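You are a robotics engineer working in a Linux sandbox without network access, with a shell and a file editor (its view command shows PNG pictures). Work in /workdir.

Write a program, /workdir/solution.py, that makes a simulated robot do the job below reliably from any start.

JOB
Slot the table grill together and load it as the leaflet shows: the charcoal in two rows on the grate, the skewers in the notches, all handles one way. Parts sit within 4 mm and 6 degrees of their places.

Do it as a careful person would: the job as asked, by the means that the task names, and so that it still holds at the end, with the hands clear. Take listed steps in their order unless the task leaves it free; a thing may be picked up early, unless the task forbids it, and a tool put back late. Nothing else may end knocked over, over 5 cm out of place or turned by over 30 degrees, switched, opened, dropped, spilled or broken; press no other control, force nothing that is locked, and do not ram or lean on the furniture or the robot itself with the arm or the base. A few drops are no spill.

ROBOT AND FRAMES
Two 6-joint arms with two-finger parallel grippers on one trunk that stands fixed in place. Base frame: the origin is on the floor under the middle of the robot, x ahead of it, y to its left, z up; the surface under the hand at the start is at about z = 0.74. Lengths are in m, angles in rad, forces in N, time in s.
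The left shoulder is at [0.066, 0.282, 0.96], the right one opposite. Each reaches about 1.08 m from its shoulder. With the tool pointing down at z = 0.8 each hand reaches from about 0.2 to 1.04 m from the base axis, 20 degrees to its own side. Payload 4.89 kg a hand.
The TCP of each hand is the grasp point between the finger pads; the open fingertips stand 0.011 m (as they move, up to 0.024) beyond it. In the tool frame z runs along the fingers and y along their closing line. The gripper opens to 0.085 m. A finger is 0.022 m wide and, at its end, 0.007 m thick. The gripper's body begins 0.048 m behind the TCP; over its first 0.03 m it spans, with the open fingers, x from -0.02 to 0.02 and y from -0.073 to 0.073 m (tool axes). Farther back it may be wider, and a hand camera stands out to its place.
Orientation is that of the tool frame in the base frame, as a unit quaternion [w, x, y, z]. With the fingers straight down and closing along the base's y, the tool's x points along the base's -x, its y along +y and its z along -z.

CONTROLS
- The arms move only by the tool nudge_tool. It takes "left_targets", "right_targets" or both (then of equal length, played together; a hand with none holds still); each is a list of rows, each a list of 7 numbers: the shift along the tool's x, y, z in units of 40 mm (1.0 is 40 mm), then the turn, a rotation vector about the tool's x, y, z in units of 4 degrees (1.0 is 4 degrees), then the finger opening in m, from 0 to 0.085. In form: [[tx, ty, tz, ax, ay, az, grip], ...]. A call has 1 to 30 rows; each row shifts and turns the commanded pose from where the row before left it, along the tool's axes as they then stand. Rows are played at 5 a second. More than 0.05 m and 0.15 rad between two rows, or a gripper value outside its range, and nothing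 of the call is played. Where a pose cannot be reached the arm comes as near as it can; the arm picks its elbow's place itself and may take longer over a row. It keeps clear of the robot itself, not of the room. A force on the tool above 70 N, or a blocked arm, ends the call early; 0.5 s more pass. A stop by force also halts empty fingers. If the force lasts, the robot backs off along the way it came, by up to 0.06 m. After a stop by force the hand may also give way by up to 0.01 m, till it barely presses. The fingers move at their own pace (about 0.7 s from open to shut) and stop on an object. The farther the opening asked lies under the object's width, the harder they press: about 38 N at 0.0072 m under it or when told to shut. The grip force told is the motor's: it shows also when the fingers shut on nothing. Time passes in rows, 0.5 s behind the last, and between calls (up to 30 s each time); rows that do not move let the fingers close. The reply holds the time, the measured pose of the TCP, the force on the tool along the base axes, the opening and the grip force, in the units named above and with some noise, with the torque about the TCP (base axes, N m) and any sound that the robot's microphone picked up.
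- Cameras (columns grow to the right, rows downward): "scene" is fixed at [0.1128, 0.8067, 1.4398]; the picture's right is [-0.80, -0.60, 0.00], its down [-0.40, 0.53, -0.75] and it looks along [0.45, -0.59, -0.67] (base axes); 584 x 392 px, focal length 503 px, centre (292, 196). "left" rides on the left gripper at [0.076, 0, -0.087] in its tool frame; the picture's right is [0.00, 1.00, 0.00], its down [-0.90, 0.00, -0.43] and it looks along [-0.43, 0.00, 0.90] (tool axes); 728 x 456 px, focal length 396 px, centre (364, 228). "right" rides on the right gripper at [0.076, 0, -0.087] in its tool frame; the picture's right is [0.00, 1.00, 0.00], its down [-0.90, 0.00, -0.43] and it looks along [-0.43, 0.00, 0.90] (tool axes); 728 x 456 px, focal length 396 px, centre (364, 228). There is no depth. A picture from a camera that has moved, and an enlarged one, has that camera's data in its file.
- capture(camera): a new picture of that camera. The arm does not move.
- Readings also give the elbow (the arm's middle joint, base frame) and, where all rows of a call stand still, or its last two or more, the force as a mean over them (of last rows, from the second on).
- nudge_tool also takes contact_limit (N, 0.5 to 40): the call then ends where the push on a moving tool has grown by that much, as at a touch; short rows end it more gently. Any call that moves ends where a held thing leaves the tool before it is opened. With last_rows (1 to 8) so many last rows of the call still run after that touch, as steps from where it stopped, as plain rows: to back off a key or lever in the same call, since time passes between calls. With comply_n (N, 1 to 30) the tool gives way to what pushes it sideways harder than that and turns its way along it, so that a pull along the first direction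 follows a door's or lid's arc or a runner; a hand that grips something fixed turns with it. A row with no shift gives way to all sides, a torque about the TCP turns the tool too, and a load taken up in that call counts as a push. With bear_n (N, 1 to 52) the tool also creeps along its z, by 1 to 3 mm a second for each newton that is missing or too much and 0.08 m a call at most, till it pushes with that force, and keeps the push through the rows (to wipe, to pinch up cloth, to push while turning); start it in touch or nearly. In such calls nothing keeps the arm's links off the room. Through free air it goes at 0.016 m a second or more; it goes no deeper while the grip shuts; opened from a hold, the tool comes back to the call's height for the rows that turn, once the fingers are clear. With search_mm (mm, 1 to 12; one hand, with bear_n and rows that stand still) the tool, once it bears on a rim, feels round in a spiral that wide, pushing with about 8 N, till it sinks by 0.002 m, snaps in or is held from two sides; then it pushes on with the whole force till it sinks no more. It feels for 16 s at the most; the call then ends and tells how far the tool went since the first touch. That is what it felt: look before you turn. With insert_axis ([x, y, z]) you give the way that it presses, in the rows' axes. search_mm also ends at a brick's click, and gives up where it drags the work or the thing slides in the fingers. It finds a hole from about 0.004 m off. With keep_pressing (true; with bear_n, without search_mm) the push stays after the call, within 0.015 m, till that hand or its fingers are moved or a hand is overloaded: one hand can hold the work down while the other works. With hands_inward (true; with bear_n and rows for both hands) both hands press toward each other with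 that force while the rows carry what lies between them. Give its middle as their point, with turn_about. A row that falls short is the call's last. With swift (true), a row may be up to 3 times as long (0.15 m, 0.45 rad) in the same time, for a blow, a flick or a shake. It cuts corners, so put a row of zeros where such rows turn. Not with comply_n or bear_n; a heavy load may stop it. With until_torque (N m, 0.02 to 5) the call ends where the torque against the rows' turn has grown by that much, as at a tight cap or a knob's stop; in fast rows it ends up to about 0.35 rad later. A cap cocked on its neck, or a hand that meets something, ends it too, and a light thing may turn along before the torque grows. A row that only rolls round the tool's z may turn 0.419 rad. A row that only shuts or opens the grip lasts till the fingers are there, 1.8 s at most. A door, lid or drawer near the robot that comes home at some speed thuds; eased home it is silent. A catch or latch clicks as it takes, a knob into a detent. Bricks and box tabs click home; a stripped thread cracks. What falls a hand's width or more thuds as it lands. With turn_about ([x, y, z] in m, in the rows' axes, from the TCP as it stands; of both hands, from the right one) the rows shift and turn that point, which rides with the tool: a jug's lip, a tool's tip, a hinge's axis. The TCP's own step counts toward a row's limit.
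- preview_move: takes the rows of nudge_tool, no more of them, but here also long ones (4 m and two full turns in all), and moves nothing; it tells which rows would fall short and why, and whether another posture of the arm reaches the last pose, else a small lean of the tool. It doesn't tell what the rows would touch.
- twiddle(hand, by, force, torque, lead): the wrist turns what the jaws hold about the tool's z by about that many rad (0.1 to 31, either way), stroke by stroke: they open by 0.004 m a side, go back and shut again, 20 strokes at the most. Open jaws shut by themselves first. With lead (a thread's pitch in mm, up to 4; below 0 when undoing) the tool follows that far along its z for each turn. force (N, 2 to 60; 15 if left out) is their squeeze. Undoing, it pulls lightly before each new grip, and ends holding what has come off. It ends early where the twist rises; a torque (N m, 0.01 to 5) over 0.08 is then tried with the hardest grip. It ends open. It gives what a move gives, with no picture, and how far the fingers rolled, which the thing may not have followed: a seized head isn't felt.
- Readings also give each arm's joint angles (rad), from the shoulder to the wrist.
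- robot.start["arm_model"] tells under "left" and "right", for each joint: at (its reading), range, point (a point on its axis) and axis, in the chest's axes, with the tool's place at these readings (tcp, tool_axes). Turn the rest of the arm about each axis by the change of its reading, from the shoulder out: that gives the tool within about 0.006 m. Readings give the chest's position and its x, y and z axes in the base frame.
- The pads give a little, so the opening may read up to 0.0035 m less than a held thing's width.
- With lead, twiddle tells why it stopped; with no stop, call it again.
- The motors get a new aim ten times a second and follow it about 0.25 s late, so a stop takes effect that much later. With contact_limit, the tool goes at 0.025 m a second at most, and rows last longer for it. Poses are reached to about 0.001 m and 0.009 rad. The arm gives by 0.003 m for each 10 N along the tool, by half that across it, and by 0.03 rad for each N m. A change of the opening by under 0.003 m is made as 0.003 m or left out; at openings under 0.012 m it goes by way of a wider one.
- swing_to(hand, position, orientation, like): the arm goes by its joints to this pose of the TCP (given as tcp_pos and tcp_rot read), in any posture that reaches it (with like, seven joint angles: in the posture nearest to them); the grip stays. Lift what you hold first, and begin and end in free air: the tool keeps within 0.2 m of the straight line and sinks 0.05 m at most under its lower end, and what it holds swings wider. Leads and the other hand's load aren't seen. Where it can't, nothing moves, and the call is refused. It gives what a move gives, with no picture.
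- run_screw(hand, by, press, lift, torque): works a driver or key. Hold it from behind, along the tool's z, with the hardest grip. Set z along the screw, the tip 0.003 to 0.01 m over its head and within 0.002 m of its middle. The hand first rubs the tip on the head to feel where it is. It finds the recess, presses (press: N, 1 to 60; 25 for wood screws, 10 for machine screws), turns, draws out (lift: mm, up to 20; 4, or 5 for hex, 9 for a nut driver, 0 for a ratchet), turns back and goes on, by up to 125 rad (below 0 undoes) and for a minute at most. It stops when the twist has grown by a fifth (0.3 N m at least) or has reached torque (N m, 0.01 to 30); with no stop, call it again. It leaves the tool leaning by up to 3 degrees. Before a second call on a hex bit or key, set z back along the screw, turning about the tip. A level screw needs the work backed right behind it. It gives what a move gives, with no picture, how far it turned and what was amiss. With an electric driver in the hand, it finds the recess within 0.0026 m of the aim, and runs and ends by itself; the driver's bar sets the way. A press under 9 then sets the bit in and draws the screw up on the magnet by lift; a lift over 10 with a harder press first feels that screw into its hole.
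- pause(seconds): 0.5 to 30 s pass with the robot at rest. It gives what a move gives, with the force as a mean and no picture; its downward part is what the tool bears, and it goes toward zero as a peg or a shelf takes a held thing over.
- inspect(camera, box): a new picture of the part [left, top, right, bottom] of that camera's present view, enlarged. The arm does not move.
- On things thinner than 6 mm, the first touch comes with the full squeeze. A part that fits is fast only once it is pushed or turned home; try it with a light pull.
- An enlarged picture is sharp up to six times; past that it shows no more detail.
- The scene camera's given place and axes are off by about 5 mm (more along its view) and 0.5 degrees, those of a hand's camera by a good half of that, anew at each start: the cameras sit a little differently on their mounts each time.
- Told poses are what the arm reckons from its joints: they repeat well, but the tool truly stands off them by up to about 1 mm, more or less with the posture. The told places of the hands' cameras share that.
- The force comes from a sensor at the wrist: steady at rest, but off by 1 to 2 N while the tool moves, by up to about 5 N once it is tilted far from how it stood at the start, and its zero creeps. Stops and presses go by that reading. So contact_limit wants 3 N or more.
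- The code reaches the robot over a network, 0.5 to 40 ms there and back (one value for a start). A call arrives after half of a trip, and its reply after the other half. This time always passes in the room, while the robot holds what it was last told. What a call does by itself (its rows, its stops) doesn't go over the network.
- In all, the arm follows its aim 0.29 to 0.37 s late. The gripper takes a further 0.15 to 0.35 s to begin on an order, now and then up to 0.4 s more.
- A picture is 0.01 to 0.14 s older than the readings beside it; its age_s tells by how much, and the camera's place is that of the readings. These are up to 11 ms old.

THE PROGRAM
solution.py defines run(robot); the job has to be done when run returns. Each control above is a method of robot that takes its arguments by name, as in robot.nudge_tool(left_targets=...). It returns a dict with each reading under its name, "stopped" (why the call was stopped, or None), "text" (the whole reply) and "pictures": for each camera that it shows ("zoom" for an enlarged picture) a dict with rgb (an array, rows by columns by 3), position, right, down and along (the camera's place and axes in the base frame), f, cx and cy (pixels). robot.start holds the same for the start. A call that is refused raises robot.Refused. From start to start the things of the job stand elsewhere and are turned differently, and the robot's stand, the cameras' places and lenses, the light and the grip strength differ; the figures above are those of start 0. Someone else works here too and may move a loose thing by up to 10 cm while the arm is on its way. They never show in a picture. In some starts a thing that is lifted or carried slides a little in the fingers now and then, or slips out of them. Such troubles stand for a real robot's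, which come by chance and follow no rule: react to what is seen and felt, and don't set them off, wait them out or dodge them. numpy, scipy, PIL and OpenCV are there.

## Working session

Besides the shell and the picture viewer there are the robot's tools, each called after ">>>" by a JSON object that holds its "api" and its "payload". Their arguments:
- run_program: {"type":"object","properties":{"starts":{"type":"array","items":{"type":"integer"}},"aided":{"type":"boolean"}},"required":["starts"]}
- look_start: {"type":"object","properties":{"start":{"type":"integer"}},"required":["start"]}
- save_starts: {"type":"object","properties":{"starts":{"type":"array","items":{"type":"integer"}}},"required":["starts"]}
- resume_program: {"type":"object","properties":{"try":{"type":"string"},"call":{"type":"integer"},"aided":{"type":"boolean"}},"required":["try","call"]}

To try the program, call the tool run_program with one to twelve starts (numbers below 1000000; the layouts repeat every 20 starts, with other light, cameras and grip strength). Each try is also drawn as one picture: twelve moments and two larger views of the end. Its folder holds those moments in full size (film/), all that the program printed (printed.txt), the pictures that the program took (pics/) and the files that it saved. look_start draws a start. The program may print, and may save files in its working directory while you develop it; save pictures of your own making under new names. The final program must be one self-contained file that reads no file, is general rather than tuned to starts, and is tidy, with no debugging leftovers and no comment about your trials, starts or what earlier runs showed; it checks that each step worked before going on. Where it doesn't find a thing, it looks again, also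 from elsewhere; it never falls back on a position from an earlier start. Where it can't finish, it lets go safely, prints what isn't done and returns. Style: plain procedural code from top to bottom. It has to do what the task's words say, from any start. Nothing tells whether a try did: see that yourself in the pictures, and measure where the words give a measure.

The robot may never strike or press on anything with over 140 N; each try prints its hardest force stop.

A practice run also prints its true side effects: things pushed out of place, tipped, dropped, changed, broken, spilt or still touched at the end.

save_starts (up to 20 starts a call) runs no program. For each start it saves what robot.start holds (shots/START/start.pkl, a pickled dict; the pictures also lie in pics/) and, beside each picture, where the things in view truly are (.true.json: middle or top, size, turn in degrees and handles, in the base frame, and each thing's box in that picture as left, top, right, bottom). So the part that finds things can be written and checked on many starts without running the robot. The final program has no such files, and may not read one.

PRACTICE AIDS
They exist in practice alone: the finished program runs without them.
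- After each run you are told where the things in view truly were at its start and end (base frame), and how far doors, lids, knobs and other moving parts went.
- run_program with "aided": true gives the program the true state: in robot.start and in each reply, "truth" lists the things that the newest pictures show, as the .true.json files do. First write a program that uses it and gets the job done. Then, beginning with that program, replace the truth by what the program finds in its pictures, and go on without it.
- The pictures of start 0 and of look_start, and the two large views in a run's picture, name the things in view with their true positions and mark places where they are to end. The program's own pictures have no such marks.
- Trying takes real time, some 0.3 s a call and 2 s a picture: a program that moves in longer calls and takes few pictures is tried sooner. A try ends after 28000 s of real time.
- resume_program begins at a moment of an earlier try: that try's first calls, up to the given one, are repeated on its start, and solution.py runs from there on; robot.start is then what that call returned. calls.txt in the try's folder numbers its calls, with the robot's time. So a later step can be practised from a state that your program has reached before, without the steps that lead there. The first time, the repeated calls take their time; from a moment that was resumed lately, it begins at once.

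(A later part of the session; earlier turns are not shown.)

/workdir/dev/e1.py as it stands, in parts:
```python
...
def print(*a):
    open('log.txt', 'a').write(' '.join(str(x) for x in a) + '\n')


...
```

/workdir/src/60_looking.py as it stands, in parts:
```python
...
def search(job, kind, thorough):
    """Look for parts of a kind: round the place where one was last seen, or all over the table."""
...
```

```bash
cd /workdir && cat src/70_handling.py src/80_job.py; cat dev/trace.py
```

```text
# ---------------------------------------------------------------- picking and placing

# How a part is handled (mm, degrees, N). spots: where the fingertips go on it, best first; yaws: of the tool on it;
# width: between the pads; open, shut, release: openings;
# hover: height over its place at which it is clear; push: the force that ends its way down.
GRIPS = {
    "end plate": dict(spots=[(0, 0, 60)], yaws=(90, -90), width=3, open=(22, 14), shut=0, release=22, hover=40, push=10),
    "ash pan": dict(spots=[(-41.5, y, 7) for y in (0, -25, 25)], yaws=(90, -90), width=3, open=(20, 14), shut=0,
                    release=14, hover=25, push=5),
    "grate": dict(spots=[(0, y, 15) for y in (0, -20, 20)], yaws=(90, -90), width=72, open=(85,), shut=0,
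                  release=85, hover=30, push=6),
    "cube": dict(spots=[(x, 0, 17) for x in (0, -4, 4)], yaws=(0, 180), width=25, open=(40, 31), shut=0,
                 release=28, hover=32, push=4),
    "side plate": dict(spots=[(0, 0, 50)], yaws=(90, -90), width=3, open=(22, 14), shut=0, release=22, hover=80, push=18),
    "skewer": dict(spots=[(x, 0, -9) for x in (-98, -90, -110)], yaws=(0, 180), width=13, open=(24, 18), shut=7.5,
                   release=22, hover=32, push=4),
}
BACK_OFF = pose((0, 0, -0.055))


def clearance(tool, opening, balls):
    """The least gap between the gripper and the balls (mm); below zero where they overlap."""
    boxes = np.vstack([gripper_shape(opening)["boxes"], CAMERA_BOX])
    points = carry(inverse(tool), balls[:, :3])[:, None]
    gaps = np.maximum(boxes[..., 0] - points, points - boxes[..., 1]).max(2).min(1) - balls[:, 3]
    return gaps.min(initial=0.1) / MM


def balls_near(bodies, point):
    balls = np.vstack([np.c_[carry(place, shape["skin"][:, :3]), shape["skin"][:, 3]] for shape, place in bodies])
    return balls[np.linalg.norm(balls[:, :2] - point[:2], axis=1) < 0.22]


def choose_hold(job, part, place):
    """The cheapest way to hold the part both where it is and where it goes: cost, hand, pose, hold, opening."""
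    kind, grip, goal = part["kind"], GRIPS[part["kind"]], job["base"] @ place
    here, there = balls_near(bodies_besides(job, part), part["pose"][:3, 3]), balls_near(grill_bodies(job), goal[:3, 3])
    best = dict(cost=math.inf)
    for (rank, (x, y, z)), yaw, lean, turn, hand in itertools.product(
            enumerate(grip["spots"]), grip["yaws"], (0, 12, -12, 24, -24), range(TURNS[kind]), SIDES):
        hold = (tool_down(x * MM, y * MM, (z + 0.1 * abs(lean)) * MM, yaw * DEG, lean * DEG)
                @ pose((0, 0, -fingertip(grip["width"] * MM))))
        start = part["pose"] @ upright(0, 0, 0, turn * 2 * math.pi / TURNS[kind])
        grasp, drop = start @ hold, goal @ hold
        cost = 1.5 * rank + 0.2 * abs(lean) + abs(yaw_of(grasp)) + abs(yaw_of(drop)) + 4 * (hand != job["hand"])
        cost += 15 * sum(np.dot(gap_between(grasp, tried), (1 / 0.004, 1 / 0.1)) < 1 for tried in job["blocked"])
        tools = grasp, grasp @ BACK_OFF, drop, shifted(drop, (0, 0, grip["hover"] * MM))
        if cost > best["cost"] or not all(reachable(hand, tool) for tool in tools):
            continue
        cost += 3 * max(0, -clearance(drop, grip["release"] * MM, there))
        for narrow, opening in enumerate(np.array(grip["open"][-1:] if job["blocked"] else grip["open"]) * MM):
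            total = cost + 3 * narrow + 3 * max(0, 2 - clearance(grasp, opening, here))
            if total < best["cost"]:
                best = dict(cost=total, kind=kind, hand=hand, start=start, hold=hold, opening=float(opening))
    return best


def find(job, kind, place):
    """A loose part of this kind, freshly looked at; the one easiest to take goes first."""
    def merit(lead):
        return choose_hold(job, lead, place)["cost"] + 20 * max(0, 0.8 - lead["rating"]) - 400 * lead["pose"][2, 3]

    for thorough in range(4):
        for _ in range(10):
            leads = likely_leads(job, kind)
            if not leads:
                break
            part = look_at(job, min(leads, key=merit))
            if part:
                job["last seen"][kind] = part["pose"]
                return part
        if thorough < 3:
            search(job, kind, thorough)
    return None


def holding(job):
    """Whether the fingers still stand as far apart as the held part is wide. A lost part is sought below the hand."""
    held = job["held"]
    if held:
        kind, width = held["kind"], GRIPS[held["kind"]]["width"]
        if abs(job["reading"][job["hand"] + "_width"] / MM - width) > 1.8 + 0.04 * width:
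            last = tool_of(job) @ held["pose"]
            below = upright(*last[:2, 3], TABLE + LOOKS[kind]["foot"] * MM, yaw_of(last))
            job["leads"].insert(0, dict(kind=kind, pose=below, rating=1.0))
            job["last seen"][kind], job["held"] = below, None
    return bool(job["held"])


def let_go(job, opening):
    """Open the fingers and draw them straight out."""
    set_opening(job, opening)
    job["held"] = None
    move(job, [tool_of(job) @ pose((0, 0, -0.035))], step=0.012, rest=0)


def between_pads(step):
    """What flat pads leave of a held part's step in the tool frame: it can slide along them and tip."""
    return pose(step[:3, 3] * (1, 0, 1), turn_of(step) * (0, 1, 0))


def pick(job, part, place):
    """Grip and lift the part; tells whether it is in the hand."""
    kind, grip, shape, way = part["kind"], GRIPS[part["kind"]], SHAPES[part["kind"]], choose_hold(job, part, place)
    if way["cost"] == math.inf:
        forget(job, part)
        return False
    take_hand(job, way["hand"])
    if not travel(job, way["start"] @ way["hold"] @ BACK_OFF, way["opening"]):
        job["blocked"].append(way["start"] @ way["hold"])
        return False
    picture, bodies = take_picture(job), bodies_besides(job, part)
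    start, _ = match([picture] + part["pictures"], shape, way["start"], np.array(LOOKS[kind]["near"]) * (0.7, 0.7, 1.5, 1, 1, 0.7),
                     bodies, middle_of(kind, way["start"]))
    if match([picture], shape, start, (2, 2, 1, 0, 0, 1), bodies, middle_of(kind, start))[1] < 0.8 * LOOKS[kind]["trust"]:
        return False

    grasp = start @ way["hold"]
    low = shifted(grasp, (0, 0, max(0, TABLE + 0.0015 - carry(grasp, (0, 0, fingertip(0)))[2])))
    free = move(job, [low @ pose((0, 0, -0.036))], step=0.01, rest=0, contact_limit=5)
    if not (free and move(job, [low], step=0.004, contact_limit=5)):
        if gap_between(tool_of(job), low)[0] > 0.004:
            job["blocked"].append(grasp)
            move(job, [tool_of(job) @ BACK_OFF], step=0.015)
            return False
        move(job, [tool_of(job) @ pose((0, 0, -0.001))])
    set_opening(job, grip["shut"] * MM)
    forget(job, part)
    taken = between_pads(inverse(tool_of(job)) @ grasp) @ inverse(way["hold"])
    job["held"] = dict(kind=kind, grasp=tool_of(job), opening=way["opening"], taken=taken, pose=taken)
    if holding(job):
        top = leaned_in(job["hand"], shifted(low, (0, 0, CRUISE - low[2, 3])))
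        if move(job, [shifted(low, (0, 0, 0.04))], step=0.015, rest=0) and holding(job):
            move(job, [top], step=0.025, rest=2)
    if not holding(job):
        let_go(job, way["opening"])
    return bool(job["held"])


def measure_hold(job, picture):
    """Renew the held part's pose in the hand; gives how far it has tipped since it was taken."""
    held, tool = job["held"], tool_of(job)
    kind, shape, pads = held["kind"], SHAPES[held["kind"]], tool @ pose((0, 0, 0.012))
    place, share = match([picture], shape, tool @ held["pose"], (1.5, 2.5, 1.5, 0.3, 1, 0.6), pivot=pads)
    if "plate" not in kind:
        place = tool @ held["pose"]
    share += 0.06
    for tip in (0, 15, 30, 45, 60, 75) if kind == "skewer" else (0,):
        guess = pads @ pose((0, 0, 0.003), (0, tip * DEG * np.sign(held["taken"][1, 1]), 0)) @ inverse(pads) @ tool @ held["taken"]
        spread = (6 if "plate" in kind else 1.5, 2.5, 7, 0.3, 0 if kind == "cube" else 9, 0.6)
        other, rating = match([picture], shape, guess, spread, pivot=pads)
        if rating > share:
            place, share = other, rating
    if share > 0.5:
        held["pose"] = between_pads(inverse(tool) @ place @ inverse(held["taken"])) @ held["taken"]
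    return gap_between(held["pose"], held["taken"])[1]


def lay_back(job):
    """Set the held part down where it came from. A drooping skewer is swung down about its point."""
    held = job["held"]
    droop = gap_between(held["pose"], held["taken"])[1] if held["kind"] == "skewer" else 0.0
    ahead = (held["grasp"] @ held["taken"])[:3, 0]
    arc = [shifted(held["grasp"], 0.176 * (ahead * (1 - math.cos(angle)) + UP * math.sin(angle)))
           for angle in np.linspace(droop, 0, 8)]
    if travel(job, leaned_in(job["hand"], shifted(arc[0], (0, 0, 0.04)))) and holding(job):
        move(job, arc, step=0.004, contact_limit=6)
    let_go(job, held["opening"])
    job["leads"] = best_apart(job["leads"] + [dict(kind=held["kind"], pose=held["grasp"] @ held["taken"], rating=1.0)])


def ways_down(held, goal):
    """Stretches of a part's way to its place: its poses, the step and the force that ends the stretch."""
    kind, push = held["kind"], GRIPS[held["kind"]]["push"]
    end = -0.001
    if kind == "cube":
        # Only the last 5 mm of the fingers are slim enough to open between the cubes and the grate's ends.
        end = max(end, 0.020 - carry(inverse(held["pose"]), (0, 0, fingertip(0)))[2])
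    if kind != "end plate":
        return [([shifted(goal, (0, 0, GRIPS[kind]["hover"] * MM - 0.008)), shifted(goal, (0, 0, 0.009))], 0.005, push),
                ([shifted(goal, (0, 0, end))], 0.002, push)]

    # The channel is barely longer than the plate: one corner goes in first, finds its end block, and the other follows.
    def tipped(y, z, angle):
        return goal @ pose((0, y * MM, z * MM), (angle * DEG, 0, 0)) @ pose((0, 0.065, 0))

    return [([tipped(-61.5, 24, 6)], 0.015, None), ([tipped(-61.5, 7.5, 6)], 0.003, push),
            ([tipped(-66.2, 7.5, 6), tipped(-66.7, 7, 0)], 0.002, 2 * push), ([tipped(-66.2, -1, 0)], 0.002, push)]


def put(job, place):
    """Lower the held part into its place and let go. What does not go in is laid back."""
    held = job["held"]
    kind, grip = held["kind"], GRIPS[held["kind"]]
    if kind == "skewer" and measure_hold(job, take_picture(job)) > 30 * DEG:
        lay_back(job)
        return
    # An end plate is measured just short of the grill, where it stands out against the table.
    hover = pose((-0.045 * (kind == "end plate"), 0, grip["hover"] * MM))
    for _ in range(3):
        ready = job["base"] @ hover @ place @ inverse(held["pose"])
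        if not (travel(job, leaned_in(job["hand"], ready)) and holding(job)):
            break
        picture = take_picture(job)
        if measure_hold(job, picture) > 35 * DEG:
            break
        if kind != "skewer":
            track_base(job, [picture], [(SHAPES[kind], tool_of(job) @ held["pose"])], 0.005 * (kind in ("ash pan", "grate")))
        if gap_between(job["base"] @ hover @ place @ inverse(held["pose"]), ready)[0] > 0.012:
            continue
        goal = job["base"] @ place
        for poses, step, push in ways_down(held, goal):
            limit = dict(contact_limit=push) if push else {}
            if not move(job, [stage @ inverse(held["pose"]) for stage in poses], step=step, rest=0, **limit):
                break
        if not holding(job) or (tool_of(job) @ held["pose"])[2, 3] - goal[2, 3] < 0.010:
            let_go(job, grip["release"] * MM)
            return
        move(job, [shifted(tool_of(job), (0, 0, ready[2, 3] - tool_of(job)[2, 3]))], step=0.01)
    if holding(job):
        lay_back(job)


def seated(job, kind, place, allowed):
    """Look at the part's place from two sides; a part that sits wrongly there becomes a lead."""
    x, y, z = middle_of(kind, place)[:3, 3]
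    side = SIDES[job["hand"]]
    point = carry(job["base"], (x, y, z))
    pictures = [look_from(job, job["base"] @ tool_down(x - 0.02, y / 2 + aside, max(z + 0.18, 0.22)), point)
                for aside in (-0.05 * side, 0.05 * side)]
    track_base(job, pictures, [(SHAPES[kind], job["base"] @ place)])
    goal = job["base"] @ place
    for scale in (0.3, 1, 2.5):
        part = sight(job, pictures[::-1], kind, goal, np.array(LOOKS[kind]["placed"]) * scale)
        if part["rating"] > LOOKS[kind]["trust"]:
            job["leads"] = [lead for lead in job["leads"] if not over_grill(job, lead["pose"][:3, 3])]
            if misfit(kind, part["pose"], goal) < allowed:
                return True
            job["leads"].insert(0, dict(part, rating=1.0))
            break
    return False


# ---------------------------------------------------------------- the job

# The leaflet's steps: each part's place on the base (mm; x away from the robot, y along the grill) and its heading.
STEPS = ([("end plate", (0, y, 10), -90) for y in (-112, 112)]
         + [("ash pan", (0, 0, 10), 0), ("grate", (0, 0, 14), 0)]
         + [("cube", (x, y, 36), 0) for x in (18, -18) for y in (-64.3, 64.3, -21.5, 21.5)]
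         + [("side plate", (x, 0, 30), 0) for x in (50, -50)]
         + [("skewer", (0, y, 95), 0) for y in (90, 54, 18, -18, -54, -90)])


def fit_part(job, kind, place):
    """Bring a part of this kind to the place, with fresh tries where it slips or sits wrongly."""
    job["blocked"], allowed = [], 0.8
    for _ in range(10):
        part = find(job, kind, place)
        if not part:
            raise RuntimeError(f"no loose {kind} is to be seen")
        if pick(job, part, place):
            put(job, place)
            if seated(job, kind, place, allowed):
                job["placed"].append((kind, place))
                return
            allowed += 0.1
    raise RuntimeError(f"the {kind} does not get into its place")


def build_grill(job):
    park(job)
    pictures = find_base(job)
    for hand in ("right", "left"):
        if not (calibrate(job, hand) or calibrate(job, hand)):
            raise RuntimeError(f"the {hand} camera does not make out the base")
    note_survey(job, pictures, COUNTS)
    for kind, position, heading in STEPS:
        fit_part(job, kind, upright(*np.array(position) * MM, heading * DEG))


def run(robot):
    job = {"robot": robot, "reading": robot.start, "hand": "left", "opening": dict.fromkeys(SIDES, WIDE),
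           "mount": dict.fromkeys(SIDES, np.eye(4)), "base": None, "rack": None, "leads": [], "last seen": {},
           "placed": [], "blocked": [], "held": None}
    try:
        build_grill(job)
    except (RuntimeError, robot.Refused) as trouble:
        print(f"Stopped: {trouble}. Not done:", ", ".join(kind for kind, _, _ in STEPS[len(job["placed"]):]))
    try:
        if holding(job):
            lay_back(job)
        park(job)
    except (RuntimeError, robot.Refused) as trouble:
        print(f"The hand is not parked: {trouble}")


# ================================================================ DEV TRACE (not part of the final program)
import pickle, time, traceback
np.set_printoptions(precision=1, suppress=True, linewidth=200)
_S = dict(n=0, truth=[], job=None, t0=time.process_time())
_NAMES = {'base': 'grill base', 'end plate': 'green end plate', 'ash pan': 'ash pan', 'grate': 'fire grate', 'cube': 'charcoal cube', 'side plate': 'notched side plate', 'skewer': 'beef skewer'}
def _log(*a):
    j = _S['job']; open('log.txt', 'a').write('%4.0f p%03d ' % (j['reading']['clock'] if j else 0, _S['n']) + ' '.join(str(x) for x in a) + '\n')
def _p(X): return '[%.0f %.0f %.1f y%.1f t%.1f]' % (*X[:3, 3] / MM, yaw_of(X) / DEG, math.acos(min(1, abs(X[2, 2]))) / DEG)
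def _err(kind, X):
    c = middle_of(kind, X)[:3, 3]; T = [t for t in _S['truth'] if t['name'] == _NAMES[kind]]
    if not T: return ''
    t = min(T, key=lambda t: np.linalg.norm(c - t['centre']))
    if np.linalg.norm(c - t['centre']) > 0.02: return 'err ?'
    return 'err %s ty%.1f tt%d' % ((c - t['centre']) / MM, wrap(yaw_of(X) / DEG - t['yaw'], 90), t['tilt'])
class _Robot:
    def __init__(s, r): s.r = r; s.start = r.start; s.Refused = r.Refused
    def capture(s, **k):
        x = s.r.capture(**k); _S['truth'] = x.get('truth', []); _S['n'] += 1; return x
    def inspect(s, **k):
        x = s.r.inspect(**k); _S['truth'] = x.get('truth', []); _S['n'] += 1; return x
    def nudge_tool(s, **k):
        x = s.r.nudge_tool(**k); h = 'left' if 'left_targets' in k else 'right'
        extra = [l for l in x['text'].split('\n') if not l.startswith(('left', 'right', 'clock', 'chest', 'stopped'))]
        if x['stopped']: _log('      stop:', x['stopped'][11:60], np.array(x[h + '_tcp_pos']) / MM, np.array(x[h + '_force']), 'lim', k.get('contact_limit'))
        if extra: _log('      TEXT', str(extra)[:200])
        return x
def _wrap(name, after):
    f = globals()[name]
    def g(*a, **k):
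        r = f(*a, **k)
        try: after(r, *a, **k)
        except Exception: _log('traceerr', traceback.format_exc()[-200:])
        return r
    globals()[name] = g
def _pic(p, job):
    _S['job'] = job
    cv2.imwrite('p%03d.jpg' % _S['n'], p['rgb'][:, :, ::-1], [cv2.IMWRITE_JPEG_QUALITY, 97, cv2.IMWRITE_JPEG_SAMPLING_FACTOR, cv2.IMWRITE_JPEG_SAMPLING_FACTOR_444])
    st = {k: ([{a: b for a, b in l.items() if a != 'pictures'} for l in v] if k == 'leads' else v) for k, v in job.items() if k != 'robot'}
    st['reading'] = {k: v for k, v in job['reading'].items() if k not in ('pictures', 'text', 'truth', 'arm_model')}
    pickle.dump(dict({k: v for k, v in p.items() if k != 'rgb'}, truth=_S['truth'], job=st, by=[f.name for f in traceback.extract_stack() if f.name not in ('g', '_pic')][-4:]), open('p%03d.pkl' % _S['n'], 'wb'))
_wrap('take_picture', _pic)
_wrap('calibrate', lambda r, job, hand: _log('calibrate', hand, r, job['mount'][hand][:3, 3] / MM, _p(job['base']), _err('base', job['base'])))
_wrap('note_survey', lambda r, job, p, kinds: _log('leads', {k: [round(float(l['rating']), 2) for l in job['leads'] if l['kind'] == k] for k in kinds}))
_wrap('look_at', lambda r, job, lead: _log('  look', job['hand'], lead['kind'], *(('%.2f' % r['rating'], _p(r['pose']), _err(r['kind'], r['pose'])) if r else ('MISSING', _p(lead['pose'])))))
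_wrap('search', lambda r, job, kind, th: _log('  SEARCH', kind, th, [(_p(l['pose']), round(float(l['rating']), 2)) for l in job['leads'] if l['kind'] == kind]))
_wrap('travel', lambda r, job, goal, *a: r or _log('    TRAVEL FAILED', _p(goal), _p(tool_of(job))))
_wrap('lay_back', lambda r, job: _log('  LAID BACK'))
_ch = choose_hold
def choose_hold(*a): _S['way'] = w = _ch(*a); return w
def _pick(r, job, part, place):
    w = _S['way']; h = job['held']
    _log('  pick', 'ok' if r else 'FAILED', job['hand'], 'cost %.1f' % w['cost'], _p(w['start'] @ w['hold']), 'open %.0f' % (w['opening'] / MM), 'w %.1f' % (job['reading'][job['hand'] + '_width'] / MM), _err(part['kind'], h['grasp'] @ h['pose']) if h else '')
_wrap('pick', _pick)
def _mh(r, job, p):
    h = job['held']; d = h['pose'] @ inverse(h['taken']); d = pose((0, 0, -0.012)) @ d @ pose((0, 0, 0.012))
    _log('    hold', d[:3, 3] / MM, turn_of(d) / DEG, _err(h['kind'], tool_of(job) @ h['pose']))
_wrap('measure_hold', _mh)
_tb = track_base
def track_base(job, *a):
    b = job['base']; _tb(job, *a); d = inverse(b) @ job['base']
    if (job['base'] is b and not a[2:] == (0.005,)) or np.linalg.norm(d[:3, 3]) > 0.001: _log('    base', 'NOT SEEN' if job['base'] is b else _p(d), _err('base', job['base']))
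_lg = let_go
def let_go(job, o):
    h = job['held']
    if h: _log('    release at', _p(inverse(job['base']) @ tool_of(job) @ h['pose']), np.array(job['reading'][job['hand'] + '_force']))
    _lg(job, o)
_si = sight
def sight(*a, **k): _S['m'] = r = _si(*a, **k); return r
def _seated(r, job, kind, place, allowed):
    X, q = _S['m']['pose'], _S['m']['rating']; d = inverse(job['base']) @ middle_of(kind, X)
    _log('seated' if r else 'NOT SEATED', kind, '%.2f' % q, (d - middle_of(kind, place))[:3, 3] / MM, turn_of(d @ inverse(place)) / DEG, _err(kind, X))
_ho = holding
def holding(job):
    h = job['held']; r = _ho(job)
    if h and not r: _log('  LOST', h['kind'], _p(tool_of(job) @ h['pose']), 'from', _p(h['grasp'] @ h['taken']), 'w %.1f' % (job['reading'][job['hand'] + '_width'] / MM))
    return r
_wrap('seated', _seated)
_run = run
def run(robot):
    try: _run(_Robot(robot))
    except Exception: _log('CRASH', traceback.format_exc()); print(traceback.format_exc()[-600:])
    import resource; _log('END cpu %.0f mem %.0f' % (time.process_time() - _S['t0'], resource.getrusage(0).ru_maxrss / 1000))
```

```bash
cd /workdir && cat dev/lab2.py dev/ed.py dev/rep.py dev/fin.py; ls runs | tail -30; ls start0/pics; df -h /workdir | tail -1
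```

```text
# offline lab for traced runs
import glob,pickle,sys,os,time
for _f in sorted(glob.glob('/workdir/src/*.py')): exec(compile(open(_f).read(),_f,'exec'))
np.set_printoptions(precision=1,suppress=True,linewidth=200)
NAMES={'base':'grill base','end plate':'green end plate','ash pan':'ash pan','grate':'fire grate','cube':'charcoal cube','side plate':'notched side plate','skewer':'beef skewer'}
def P(run,n):
    d=run if '/' in run else '/workdir/runs/'+run
    p=pickle.load(open('%s/p%03d.pkl'%(d,n),'rb')); p['rgb']=np.ascontiguousarray(cv2.imread('%s/p%03d.jpg'%(d,n))[:,:,::-1]); p['n']=n; return p
def nums(run): return sorted(int(os.path.basename(f)[1:4]) for f in glob.glob('/workdir/runs/%s/p[0-9][0-9][0-9].pkl'%run))
def meta(run,n): return pickle.load(open('/workdir/runs/%s/p%03d.pkl'%(run,n),'rb'))
def draw(p,items=(),im=None,bodies=(),gamma=0.7,r=14):
    im=(255*(p['rgb']/255.)**gamma).astype(np.uint8) if im is None else im
    for shape,place in items:
        s=visible_edges(p,shape,place,list(bodies)+[p['gripper']])
        if not len(s['points']): continue
        uv=project(p,carry(place,s['points'])); off,st=nearest_edges(p,uv,s['normals'],2,s['contour']&shape['dark'])
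        for q,o,w in zip(uv,off,st): cv2.circle(im,tuple(np.round(q*16).astype(int)),r,(0,255,0) if w*math.exp(-o*o/2)>0.4 else (255,0,0),-1,cv2.LINE_AA,4)
    return im
def crop(p,im,point,half=80,scale=2):
    u,v=project(p,np.asarray(point)); h=(half,half) if np.isscalar(half) else half
    return cv2.resize(cv2.getRectSubPix(im,(2*h[0],2*h[1]),(float(u),float(v))),None,fx=scale,fy=scale,interpolation=cv2.INTER_CUBIC)
def sheet(ims,cols=2,name='/workdir/tmp/v.png',scale=1,labels=None):
    ims=[cv2.resize(i,None,fx=scale,fy=scale,interpolation=cv2.INTER_AREA) if scale!=1 else i.copy() for i in ims]
    H=max(i.shape[0] for i in ims); W=max(i.shape[1] for i in ims); rows=-(-len(ims)//cols)
    out=np.zeros((rows*H,cols*W,3),np.uint8)
    for k,i in enumerate(ims):
        if labels: cv2.putText(i,str(labels[k]),(4,16),0,0.5,(255,255,0),1,cv2.LINE_AA)
        out[k//cols*H:k//cols*H+i.shape[0],k%cols*W:k%cols*W+i.shape[1]]=i
    cv2.imwrite(name,out[:,:,::-1])
def truth(p,kind): return [t for t in p['truth'] if t['name']==NAMES[kind]]
def terr(p,kind,X):
    c=middle_of(kind,X)[:3,3]; T=truth(p,kind)
    if not T: return None
    t=min(T,key=lambda t:np.linalg.norm(c-t['centre']))
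    return np.r_[(c-t['centre'])/MM,wrap(yaw_of(X)/DEG-t['yaw'],90),t['tilt']] if np.linalg.norm(c-t['centre'])<0.02 else None
def sub(f,a,b):
    f='/workdir/src/'+f if not f.startswith('/') else f
    s=open(f).read(); assert s.count(a)==1,(f,s.count(a),a[:60]); open(f,'w').write(s.replace(a,b))
def between(f,a,b,new):
    f='/workdir/src/'+f if not f.startswith('/') else f
    s=open(f).read(); i=s.index(a); j=s.index(b,i+1) if b else len(s); open(f,'w').write(s[:i]+new+s[j:])
# short report of a batch: anomalies per run
import sys,glob,re,os
for d in sorted(glob.glob('/workdir/runs/%s*'%sys.argv[1])):
    if not os.path.exists(d+'/log.txt'): continue
    L=open(d+'/log.txt').read().split('\n'); n=sum(' seated ' in l for l in L)
    print('==',os.path.basename(d),'seated',n,L[-2][:30],open(d+'/printed.txt').read().strip()[:200])
    for i,l in enumerate(L):
        bad=any(k in l for k in ('FAILED','MISSING','LOST','NOT SEATED','LAID','SEARCH','CRASH','TEXT','traceerr','NOT SEEN','AUDIT','INJECT'))
        if 'stop:' in l and ('lim None' in l or 'lim 5' in l): bad=True
        m=re.search(r'seated \D+ ([\d.]+) \[(.*?)\] \[(.*?)\]',l)
        if m:
            a=[float(x) for x in m[2].split()]; b=[float(x) for x in m[3].split()]
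            if sum(x*x for x in a)>2.5**2 or max(map(abs,b))>3 or float(m[1])<0.62: bad=True
        m=re.search(r'hold \[(.*?)\] \[(.*?)\]',l)
        if m and (max(abs(float(x)) for x in m[1].split())>4 or max(abs(float(x)) for x in m[2].split())>5): bad=True
        m=re.search(r'cost ([\d.]+)',l)
        if m and float(m[1])>8: bad=True
        if bad: print('  ',re.sub(r' +',' ',l)[:150])
# true final errors (mm) from the last pictures' truth
exec(open('/workdir/dev/lab2.py').read())
for run in sorted(os.path.basename(d) for d in glob.glob('/workdir/runs/%s*'%sys.argv[1])):
    N=nums(run)
    if not N: continue
    last={}; B=None
    for n in N[-12:]:
        m=meta(run,n)
        if truth(m,'base') and truth(m,'grate'): last=m
    if not last: continue
    b=truth(last,'base')[0]; B=upright(*b['centre'][:2],TABLE,yaw_of(last['job']['base'])); out=[]
    for kind in COUNTS:
        G=[middle_of(k,upright(*np.array((p[0],np.sign(p[1])*64.5,p[2]) if k=='cube' and abs(p[1])>50 else p)*MM,h*DEG))[:3,3] for k,p,h in STEPS if k==kind]; e=[];a=[]
        for t in truth(last,kind):
            c=carry(inverse(B),t['centre']); e.append(min(np.linalg.norm(c-g) for g in G)/MM); a.append(abs(wrap(t['yaw']-b['yaw'],90))+(t['tilt'] if kind not in('skewer','cube') else 0))
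        if e: out.append('%s(%d) %.1f/%d%s'%(kind[:5],len(e),max(e),max(a),' !!' if max(e)>2.9 or max(a)>3 else ''))
    print(run[-3:],'  '.join(out))
013_start133
014_start122
014_start124
014_start127
014_start128
014_start130
014_start139
015_start0
016_start145
016_start146
016_start149
016_start151
016_start152
016_start154
016_start155
016_start156
016_start157
016_start158
017_start160
017_start161
017_start163
017_start166
017_start168
017_start169
017_start171
017_start173
017_start174
017_start175
017_start177
017_start178
000_left.json
000_left.png
000_right.json
000_right.png
000_scene.json
000_scene.png
/dev/vda        252G  7.4G   74G  10% /
```

View /workdir/start0/pics/000_scene.png

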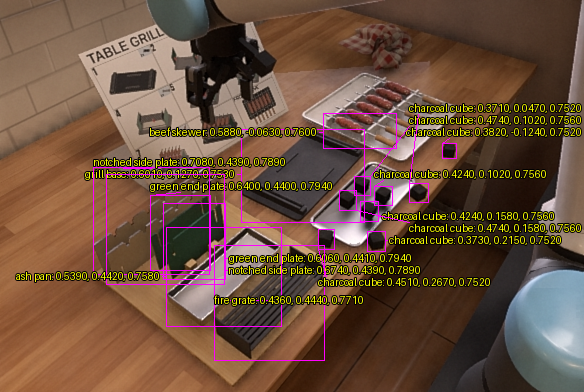

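```bash
cd /workdir && python dev/rep.py 017 | head -120; python dev/fin.py 017; ls runs/017_start168 | grep -v '^p[0-9]'
```

```text
== 017_start160 seated 20  902 p160 END cpu 48 mem 220 
    132 p031 NOT SEATED end plate 0.60 [-2.5 -0.1 3.1] [0.2 2.2 0. ] err [ 2.2 -0.4 -3.4] ty-0.1 tt6
    161 p036 NOT SEATED end plate 0.76 [-8.3 0.1 5.9] [ 0. 5.7 -0.2] err [ 0.2 -0.5 -0.6] ty-0.5 tt6
    250 p049 stop: row 2 (left hand): the force on the tool changed [559.2 125.6 809.3] [1.1 1.1 1.5] lim 5
    253 p050 stop: row 2 (left hand): the force on the tool changed [559.1 125.5 809.3] [0.1 1.4 1.7] lim 5
    257 p051 stop: row 2 (left hand): the force on the tool changed [559.1 125.5 809.3] [-0.2 1.5 1. ] lim 5
    275 p051 LAID BACK
    281 p053 NOT SEATED ash pan 0.40 [17.2 1.5 9.9] [-0.3 2.9 0.9] err ?
    284 p054 look left ash pan MISSING [530 441 749.0 y178.9 t0.7]
    292 p056 stop: row 10 (left hand): the force on the tool changed [574.1 480.2 786.8] [-0.2 0.3 1. ] lim 5
    296 p056 pick FAILED left cost 3.1 [574 480 777.5 y88.7 t0.4] open 20 w 20.5 
    307 p058 stop: row 9 (left hand): the force on the tool changed [574.3 479.7 786.7] [0.1 0.8 1.8] lim 5
    311 p058 pick FAILED left cost 3.2 [574 480 777.7 y-91.3 t0.5] open 14 w 14.1 
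== 017_start161 seated 20  789 p138 END cpu 44 mem 218 
== 017_start163 seated 20  775 p138 END cpu 44 mem 224 
    137 p031 seated end plate 0.80 [-0.8 2.5 -1.1] [-1.3 -0.1 -0. ] err [ 0.5 0.6 -1.6] ty-0.2 tt3
    231 p044 hold [0. 0. 6.1] [-0. 0.3 -0. ] err [ 0.7 -0.5 -0.1] ty0.5 tt0
== 017_start166 seated 20  810 p138 END cpu 42 mem 221 
    522 p089 hold [-0.1 0. 6.3] [ 0. 0.1 -0. ] err [ 0.6 0.5 -0.6] ty0.2 tt0
== 017_start168 seated 20  774 p138 END cpu 43 mem 219 
== 017_start169 seated 20  763 p138 END cpu 43 mem 219 
    192 p039 stop: row 6 (left hand): the force on the tool changed [568.9 -15.8 781.8] [ 0.1 -0.1 -1. ] lim 5
== 017_start171 seated 20  784 p142 END cpu 40 mem 222 
    195 p039 stop: row 5 (left hand): the force on the tool changed [721.5 -32.5 781.3] [ 0.4 -0.8 1. ] lim 5
    224 p043 pick ok left cost 19.8 [595 285 776.9 y89.9 t0.5] open 85 w 72.0 err [ 0.5 0.3 -0. ] ty-0.1 tt0
    246 p046 seated grate 0.58 [ 1. 0. -0.8] [ 0.2 -0.5 0.1] err [ 1.3 -0.1 -0.8] ty-0.5 tt0
    517 p092 look left side plate MISSING [660 300 751.5 y0.1 t3.4]
    523 p095 SEARCH side plate 0 [('[867 285 751.5 y-0.1 t0.4]', 0.76)]
== 017_start173 seated 20  778 p138 END cpu 43 mem 222 
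    686 p121 hold [-0.2 0. 8.8] [ 0. 21.6 0. ] err ?
    690 p122 hold [-0.2 0. 8.8] [ 0. 21.6 0. ] err ?
    749 p134 stop: row 10 (right hand): the force on the tool change [ 473.5 -142.4 773.6] [-0.1 0.8 0.5] lim 5
== 017_start174 seated 20  771 p138 END cpu 44 mem 220 
    249 p046 seated grate 0.61 [ 0.3 -0.5 -0.4] [ 0.3 -0.1 -0.1] err [ 0. 0. -0.4] ty0.5 tt0
== 017_start175 seated 20  782 p141 END cpu 43 mem 221 
    170 p036 seated end plate 0.83 [-1. -2.3 -1. ] [ 1. -0.3 0.1] err [ 0.1 -0.3 -1.5] ty0.3 tt2
    736 p134 stop: row 9 (right hand): the force on the tool changed [ 406.4 -304.3 775.8] [-0.3 0.4 0.8] lim 5
    740 p134 pick FAILED right cost 1.6 [407 -306 766.9 y88.7 t0.5] open 24 w 23.9 
    753 p137 stop: row 10 (right hand): the force on the tool change [ 406.4 -305. 770.1] [0.1 0.7 0.8] lim 5
== 017_start177 seated 20  822 p143 END cpu 44 mem 223 
    250 p046 seated grate 0.58 [ 0.4 0.5 -0.5] [-0.2 -0.1 0.1] err [ 0.3 0.3 -0.5] ty-0.5 tt0
    452 p084 SEARCH cube 0 [('[479 -231 741.2 y-12.9 t0.0]', 0.91)]
    505 p091 stop: row 3 (left hand): the held thing left the tool; [780.9 336. 867.1] [-0.9 0.5 -0.6] lim None
    506 p091 LOST side plate [782 336 792.9 y180.0 t0.6] from [782 335 753.1 y180.0 t0.6] w 0.0
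    510 p091 pick FAILED left cost 3.1 [782 335 825.5 y89.9 t0.3] open 22 w 21.9 
    536 p094 hold [-0.6 0. 8.6] [-0. -0.2 0. ] err [ 0.1 -0.3 -0.1] ty0.3 tt0
== 017_start178 seated 20  788 p141 END cpu 44 mem 219 
    362 p068 pick FAILED left cost 1.4 [524 2 784.1 y4.0 t0.0] open 40 w 40.3 
    364 p069 look left cube MISSING [524 2 743.1 y-86.0 t0.0]
160 end p(2) 0.8/0  ash p(1) 0.0/0  grate(1) 0.0/0  cube(8) 2.2/1  side (2) 1.3/0  skewe(1) 1.4/0
161 end p(2) 1.5/0  ash p(1) 1.0/0  grate(1) 1.0/0  cube(8) 2.4/1  side (2) 1.3/0  skewe(1) 0.3/0
163 end p(2) 1.0/0  ash p(1) 1.0/1  grate(1) 1.0/0  cube(8) 2.2/3  side (2) 1.0/0  skewe(1) 0.7/0
166 end p(2) 0.6/0  ash p(1) 0.0/0  grate(1) 0.0/0  cube(8) 2.6/1  side (2) 0.5/0  skewe(1) 0.8/0
168 end p(2) 1.2/1  ash p(1) 1.4/0  grate(1) 0.0/0  cube(8) 2.6/5 !!  side (2) 0.8/0  skewe(1) 1.8/1
169 end p(2) 1.1/0  ash p(1) 0.0/0  grate(1) 1.0/1  cube(8) 1.7/2  side (2) 0.9/1  skewe(1) 0.9/0
171 end p(2) 0.7/0  ash p(1) 1.0/0  grate(1) 0.0/0  cube(8) 1.9/2  side (2) 0.6/1  skewe(1) 0.4/0
173 end p(2) 1.4/1  ash p(1) 2.2/1  grate(1) 1.4/0  cube(8) 1.6/2  side (2) 1.1/1  skewe(1) 0.4/1
174 end p(2) 0.9/0  ash p(1) 1.0/0  grate(1) 0.0/0  cube(8) 1.3/3  side (2) 1.1/1  skewe(1) 0.9/0
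175 end p(2) 1.2/0  ash p(1) 0.0/0  grate(1) 1.0/0  cube(8) 2.0/0  side (2) 1.3/0  skewe(1) 0.3/0
177 end p(2) 0.8/1  ash p(1) 1.0/0  grate(1) 1.0/1  cube(8) 1.6/1  side (2) 1.2/0  skewe(1) 1.3/1
178 end p(2) 0.9/1  ash p(1) 0.0/0  grate(1) 0.0/1  cube(8) 1.2/1  side (2) 1.1/0  skewe(1) 0.9/1
calls.txt
film
film.png
log.txt
pics
printed.txt
solution.py
```

```bash
cd /workdir && cat > tmp/slides.py <<'E'
import glob,re,os,collections
cnt=collections.Counter()
for d in sorted(glob.glob('/workdir/runs/01[3-9]*')+glob.glob('/workdir/runs/02*')):
    if not os.path.exists(d+'/log.txt'): continue
    kind=None;seen=False
    for l in open(d+'/log.txt'):
        m=re.search(r'look (left|right) (\D+?) (\d|MISS)',l)
        if m: kind=m[2]
        if 'pick ok' in l: cnt[kind]+=1; seen=False; t0=int(l.split()[0])
        m=re.search(r'hold \[(.*?)\] \[(.*?)\]',l)
        if m and not seen:
            a=[float(x) for x in m[1].split()]; b=[float(x) for x in m[2].split()]
            if max(map(abs,a))>2 or max(map(abs,b))>4: print(os.path.basename(d),kind,a,b,l.split('err')[-1].strip()); seen=True
        if 'LOST' in l: print(os.path.basename(d),l.strip()[:120])
print(cnt)
E
python tmp/slides.py; python dev/fin.py 014; python dev/fin.py 016
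```

```text
013_start120 cube [-0.5, 0.1, 0.8] [-0.0, 5.6, 0.0] [-0.9 -0.5  0.2] ty-0.3 tt0
013_start120 cube [0.7, -0.1, 2.7] [-0.1, -2.9, 0.1] [-0.4 -0.2 -0.8] ty-0.2 tt0
013_start120 cube [0.6, -0.0, 2.3] [-0.1, -2.7, 0.1] [-0.3 -0.2 -0.6] ty-0.1 tt0
013_start120 cube [0.3, -0.1, 3.0] [-0.1, -2.3, 0.1] [ 0.2  0.3 -0.6] ty0.6 tt0
013_start120 skewer [-0.6, 0.8, 2.3] [-0.1, -2.6, 0.5] ?
013_start123 cube [-0.4, 0.3, 3.5] [0.0, -1.9, -0.0] [-0.8  0.1  0.1] ty0.5 tt0
013_start123 cube [-0.3, 0.5, 3.0] [0.0, -1.6, -0.1] [-0.5  0.7 -0.5] ty-0.4 tt1
013_start123 cube [-0.1, 0.5, 2.7] [-0.1, -2.1, 0.0] [-0.9  0.3 -0. ] ty0.0 tt1
013_start123 cube [-0.5, 0.6, 2.2] [0.1, -1.9, -0.1] [-0.4  0.6 -0.2] ty-0.2 tt0
013_start123 cube [0.2, 0.4, 2.9] [0.1, -1.4, -0.1] [-0.6  0.  -0. ] ty0.6 tt1
013_start123 cube [0.8, 0.5, 3.2] [0.0, -2.9, -0.1] [-0.3  0.4 -0.7] ty-0.3 tt1
013_start133 cube [-0.2, -0.1, 3.2] [0.0, -2.7, 0.0] [ 0.3 -0.5 -0. ] ty0.2 tt0
013_start133 cube [0.5, -0.2, 2.7] [0.0, -2.5, -0.1] [ 0.5 -0.9 -0.4] ty0.3 tt0
013_start133 skewer [0.1, 0.0, 4.1] [0.0, -0.1, -0.0] ?
014_start122 cube [-0.1, -0.2, 2.5] [0.0, -0.0, -0.1] [ 0.  -0.1 -1.2] ty-0.5 tt0
014_start122 skewer [-1.8, 0.0, 2.2] [-0.0, -1.7, 0.4] ?
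014_start122 skewer [-2.6, 0.0, 1.9] [0.0, -0.0, 0.0] ?
014_start124 cube [-0.4, -0.3, 4.0] [0.0, -0.0, -0.1] [-0.5 -0.4 -0.3] ty0.3 tt0
014_start124 skewer [-2.0, -0.7, 2.5] [0.1, -1.1, 0.7] ?
014_start127 skewer [-1.8, -0.6, 3.3] [0.1, -1.6, 0.2] [ 2.7 -1.4 -1.2] ty-0.0 tt0
014_start127 skewer [-2.1, -0.5, 2.2] [0.0, -1.2, 0.3] ?
014_start128 skewer [-0.9, 0.3, 2.6] [-0.0, -2.6, 0.3] ?
014_start128 skewer [-0.7, 0.3, 2.9] [-0.0, -2.7, 0.2] ?
014_start128 skewer [-2.6, 0.5, 2.4] [-0.0, -4.1, -0.3] [-1.   2.2 -0.8] ty0.5 tt120
014_start139 skewer [-1.3, -0.6, 2.3] [0.1, -0.9, 0.2] ?
014_start139 skewer [-0.4, -0.7, 2.8] [0.1, -2.1, 0.3] ?
014_start139 skewer [-1.1, -0.7, 2.3] [0.1, -2.1, 0.0] ?
016_start145 ash pan [-0.1, 0.8, 4.3] [-0.0, 0.3, 0.2] [ 2.4  0.1 -2.4] ty-0.3 tt1
016_start145 side plate [-1.2, 0.5, 4.7] [-0.2, -0.1, 0.4] [ 1.4 -0.5 -0.2] ty0.1 tt0
016_start145 skewer [-1.6, 0.0, 3.2] [-0.0, -2.0, 0.9] [ 3.3 -1.1 -1.3] ty-1.2 tt0
016_start145 skewer [-1.1, -0.8, 2.3] [0.1, -3.5, 0.3] ?
016_start145 skewer [0.0, -0.4, 3.2] [0.0, -1.9, 0.1] ?
016_start149 end plate [-0.5, -0.8, 2.1] [0.5, -0.9, 0.2] [ 1.7 -0.5 -2.5] ty-0.5 tt0
016_start149 skewer [-0.8, 0.3, 2.5] [-0.0, -2.7, 0.4] ?
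016_start149 skewer [-2.0, 0.2, 3.6] [-0.0, -2.3, 0.2] ?
016_start149 skewer [-2.0, 0.1, 3.7] [-0.0, -2.8, 0.4] ?
016_start151 cube [-0.5, -0.0, 3.3] [-0.0, 0.0, -0.0] [ 0.6 -0.  -1.5] ty0.5 tt0
016_start152 321 p058   LOST cube [433 -37 744.0 y-0.1 t0.1] from [433 -37 743.6 y-0.1 t0.3] w 0.0
016_start152 skewer [-0.9, -0.2, 3.6] [0.0, -2.1, 0.2] ?
016_start152 skewer [-1.4, -0.3, 2.6] [0.0, -2.2, 0.3] ?
016_start152 skewer [-0.7, -0.2, 2.1] [0.0, -2.3, 0.4] ?
016_start152 skewer [-1.4, -0.3, 2.5] [0.0, -2.0, -0.3] ?
016_start154 skewer [-0.9, -0.1, 3.3] [-0.0, -2.9, 0.2] ?
016_start154 skewer [-2.1, -0.1, 3.2] [0.0, -2.6, 0.2] ?
016_start154 743 p130   LOST skewer [587 -577 750.3 y154.7 t0.6] from [587 -577 751.3 y154.7 t0.8] w 7.1
016_start154 760 p132   LOST skewer [587 -579 750.6 y155.2 t0.1] from [587 -579 753.3 y155.2 t0.3] w 8.4
016_start154 780 p134   LOST skewer [587 -577 749.8 y155.0 t0.4] from [587 -577 752.6 y155.0 t0.7] w 7.1
016_start154 832 p142   LOST skewer [585 -579 754.4 y155.9 t0.7] from [586 -579 754.5 y155.9 t0.6] w 6.8
016_start154 865 p146   LOST skewer [586 -578 756.9 y156.2 t4.5] from [587 -578 760.8 y156.2 t4.4] w 7.7
016_start155 skewer [-3.4, 0.6, 6.7] [-0.1, -5.2, 0.7] ?
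016_start155 skewer [0.1, -0.0, 4.6] [-0.0, -0.2, 0.0] ?
016_start156 skewer [-1.6, -0.4, 2.6] [0.0, -2.6, -0.1] ?
016_start157 cube [-0.4, 0.0, 6.1] [0.0, -0.0, 0.0] [ 1.1  0.7 -1.2] ty-0.3 tt1
016_start157 skewer [-1.3, -0.1, 3.1] [0.0, 1.8, -0.4] ?
016_start158 end plate [-5.6, -1.1, 0.8] [0.1, 7.2, -0.3] [ 2.3 -1.2  0.4] ty-0.1 tt0
016_start158 grate [-0.3, -1.2, -2.1] [0.5, -0.5, -0.4] [ 1.3 -0.8 -0.1] ty0.3 tt0
016_start158 265 p048   LOST cube [524 114 745.7 y0.7 t0.3] from [524 114 746.2 y0.7 t0.3] w 0.0
017_start160 end plate [-1.5, 0.0, 3.8] [-0.0, -1.0, 0.0] [ 2.  -0.4 -4. ] ty-0.1 tt0
017_start160 ash pan [-0.0, -0.0, 3.3] [-0.0, -0.4, -0.0] ?
017_start161 cube [-0.9, 0.0, 2.9] [0.0, 0.0, 0.0] [ 1.  -0.5 -1.5] ty0.2 tt1
017_start161 cube [-0.7, 0.0, 2.1] [0.0, 0.0, 0.0] [ 0.1 -0.2 -0.5] ty0.2 tt1
017_start163 grate [0.0, 0.0, 6.1] [-0.0, 0.3, -0.0] [ 0.7 -0.5 -0.1] ty0.5 tt0
017_start163 cube [-0.9, 0.0, 2.5] [0.0, 0.0, 0.0] [-0.1 -0.4 -0.3] ty-0.4 tt0
017_start163 cube [-0.5, 0.0, 3.0] [0.0, 0.0, 0.0] [-0.8 -0.3 -0.6] ty-0.3 tt0
017_start166 side plate [-0.1, 0.0, 6.3] [0.0, 0.1, -0.0] [ 0.6  0.5 -0.6] ty0.2 tt0
017_start166 skewer [-1.7, 0.0, 3.4] [0.0, -1.9, 0.0] ?
017_start173 skewer [-0.2, 0.0, 8.8] [0.0, 21.6, 0.0] ?
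017_start175 cube [-0.4, 0.0, 3.4] [0.0, -0.0, 0.0] [-0.6 -0.2 -0.3] ty0.1 tt1
017_start177 cube [-0.6, 0.0, 2.9] [0.0, -0.0, 0.0] [-0.5  0.2  0.1] ty0.1 tt0
017_start177 506 p091   LOST side plate [782 336 792.9 y180.0 t0.6] from [782 335 753.1 y180.0 t0.6] w 0.0
017_start177 side plate [-0.6, 0.0, 8.6] [-0.0, -0.2, 0.0] [ 0.1 -0.3 -0.1] ty0.3 tt0
017_start178 cube [-0.5, 0.0, 2.7] [0.0, -0.0, 0.0] [ 0.1 -0.2 -0.8] ty0.1 tt0
017_start178 side plate [0.6, -0.0, 2.5] [-0.0, -0.1, 0.0] [ 0.5 -0.5  0.9] ty-0.1 tt0
Counter({'cube': 253, 'skewer': 179, 'end plate': 66, 'side plate': 60, 'ash pan': 33, 'grate': 32})
122 end p(2) 0.6/0  ash p(1) 1.4/0  grate(1) 1.4/0  cube(8) 1.9/0  side (2) 1.1/0  skewe(1) 1.9/0
124 end p(2) 0.7/0  ash p(1) 1.0/0  grate(1) 2.2/1  cube(8) 2.8/0  side (2) 0.8/0  skewe(1) 2.3/0
127 end p(2) 0.8/0  ash p(1) 1.0/0  grate(1) 3.0/0 !!  cube(8) 6.4/1 !!  side (2) 1.0/1  skewe(1) 1.8/0
128 end p(2) 1.1/1  ash p(1) 1.0/1  grate(1) 3.0/1 !!  cube(8) 1.8/1  side (2) 0.7/1  skewe(1) 2.5/0
130 end p(2) 1.3/0  ash p(1) 0.0/0  grate(1) 3.2/0 !!  cube(8) 3.9/2 !!  side (2) 0.5/1  skewe(1) 2.4/0
139 end p(2) 0.5/0  ash p(1) 1.0/0  grate(1) 4.0/0 !!  cube(8) 4.4/1 !!  side (2) 1.3/0  skewe(1) 1.5/0
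145 end p(2) 1.4/0  ash p(1) 3.2/0 !!  grate(1) 1.0/0  cube(8) 2.6/1  side (2) 0.5/0  skewe(1) 2.8/0
146 end p(2) 0.6/0  ash p(1) 1.0/0  grate(1) 2.2/0  cube(8) 3.6/0 !!  side (2) 0.5/0  skewe(1) 1.1/0
149 end p(2) 1.4/0  ash p(1) 1.0/0  grate(1) 4.1/0 !!  cube(8) 2.0/3  side (2) 0.9/0  skewe(1) 2.3/0
151 end p(2) 1.0/0  ash p(1) 1.4/1  grate(1) 3.2/1 !!  cube(8) 3.6/2 !!  side (2) 1.2/0  skewe(1) 2.1/0
152 end p(2) 0.6/0  ash p(1) 0.0/0  grate(1) 1.0/1  cube(8) 1.6/1  side (2) 0.8/0  skewe(1) 1.4/0
154 end p(2) 0.9/0  ash p(1) 1.4/0  grate(1) 2.0/1  cube(8) 1.7/1  side (2) 1.2/0  skewe(1) 2.8/0
155 end p(2) 1.2/0  ash p(1) 1.0/0  grate(1) 0.0/0  cube(8) 1.6/0  side (2) 1.7/0  skewe(1) 0.9/0
156 end p(2) 0.7/0  ash p(1) 1.0/0  grate(1) 1.4/1  cube(8) 2.4/1  side (2) 1.2/0  skewe(1) 1.4/0
157 end p(2) 1.7/0  ash p(1) 0.0/0  grate(1) 0.0/0  cube(8) 1.8/2  side (2) 1.3/1  skewe(1) 0.7/0
158 end p(2) 1.9/0  ash p(1) 1.0/0  grate(1) 0.0/0  cube(8) 3.5/1 !!  side (2) 1.7/0  skewe(1) 2.4/0
```

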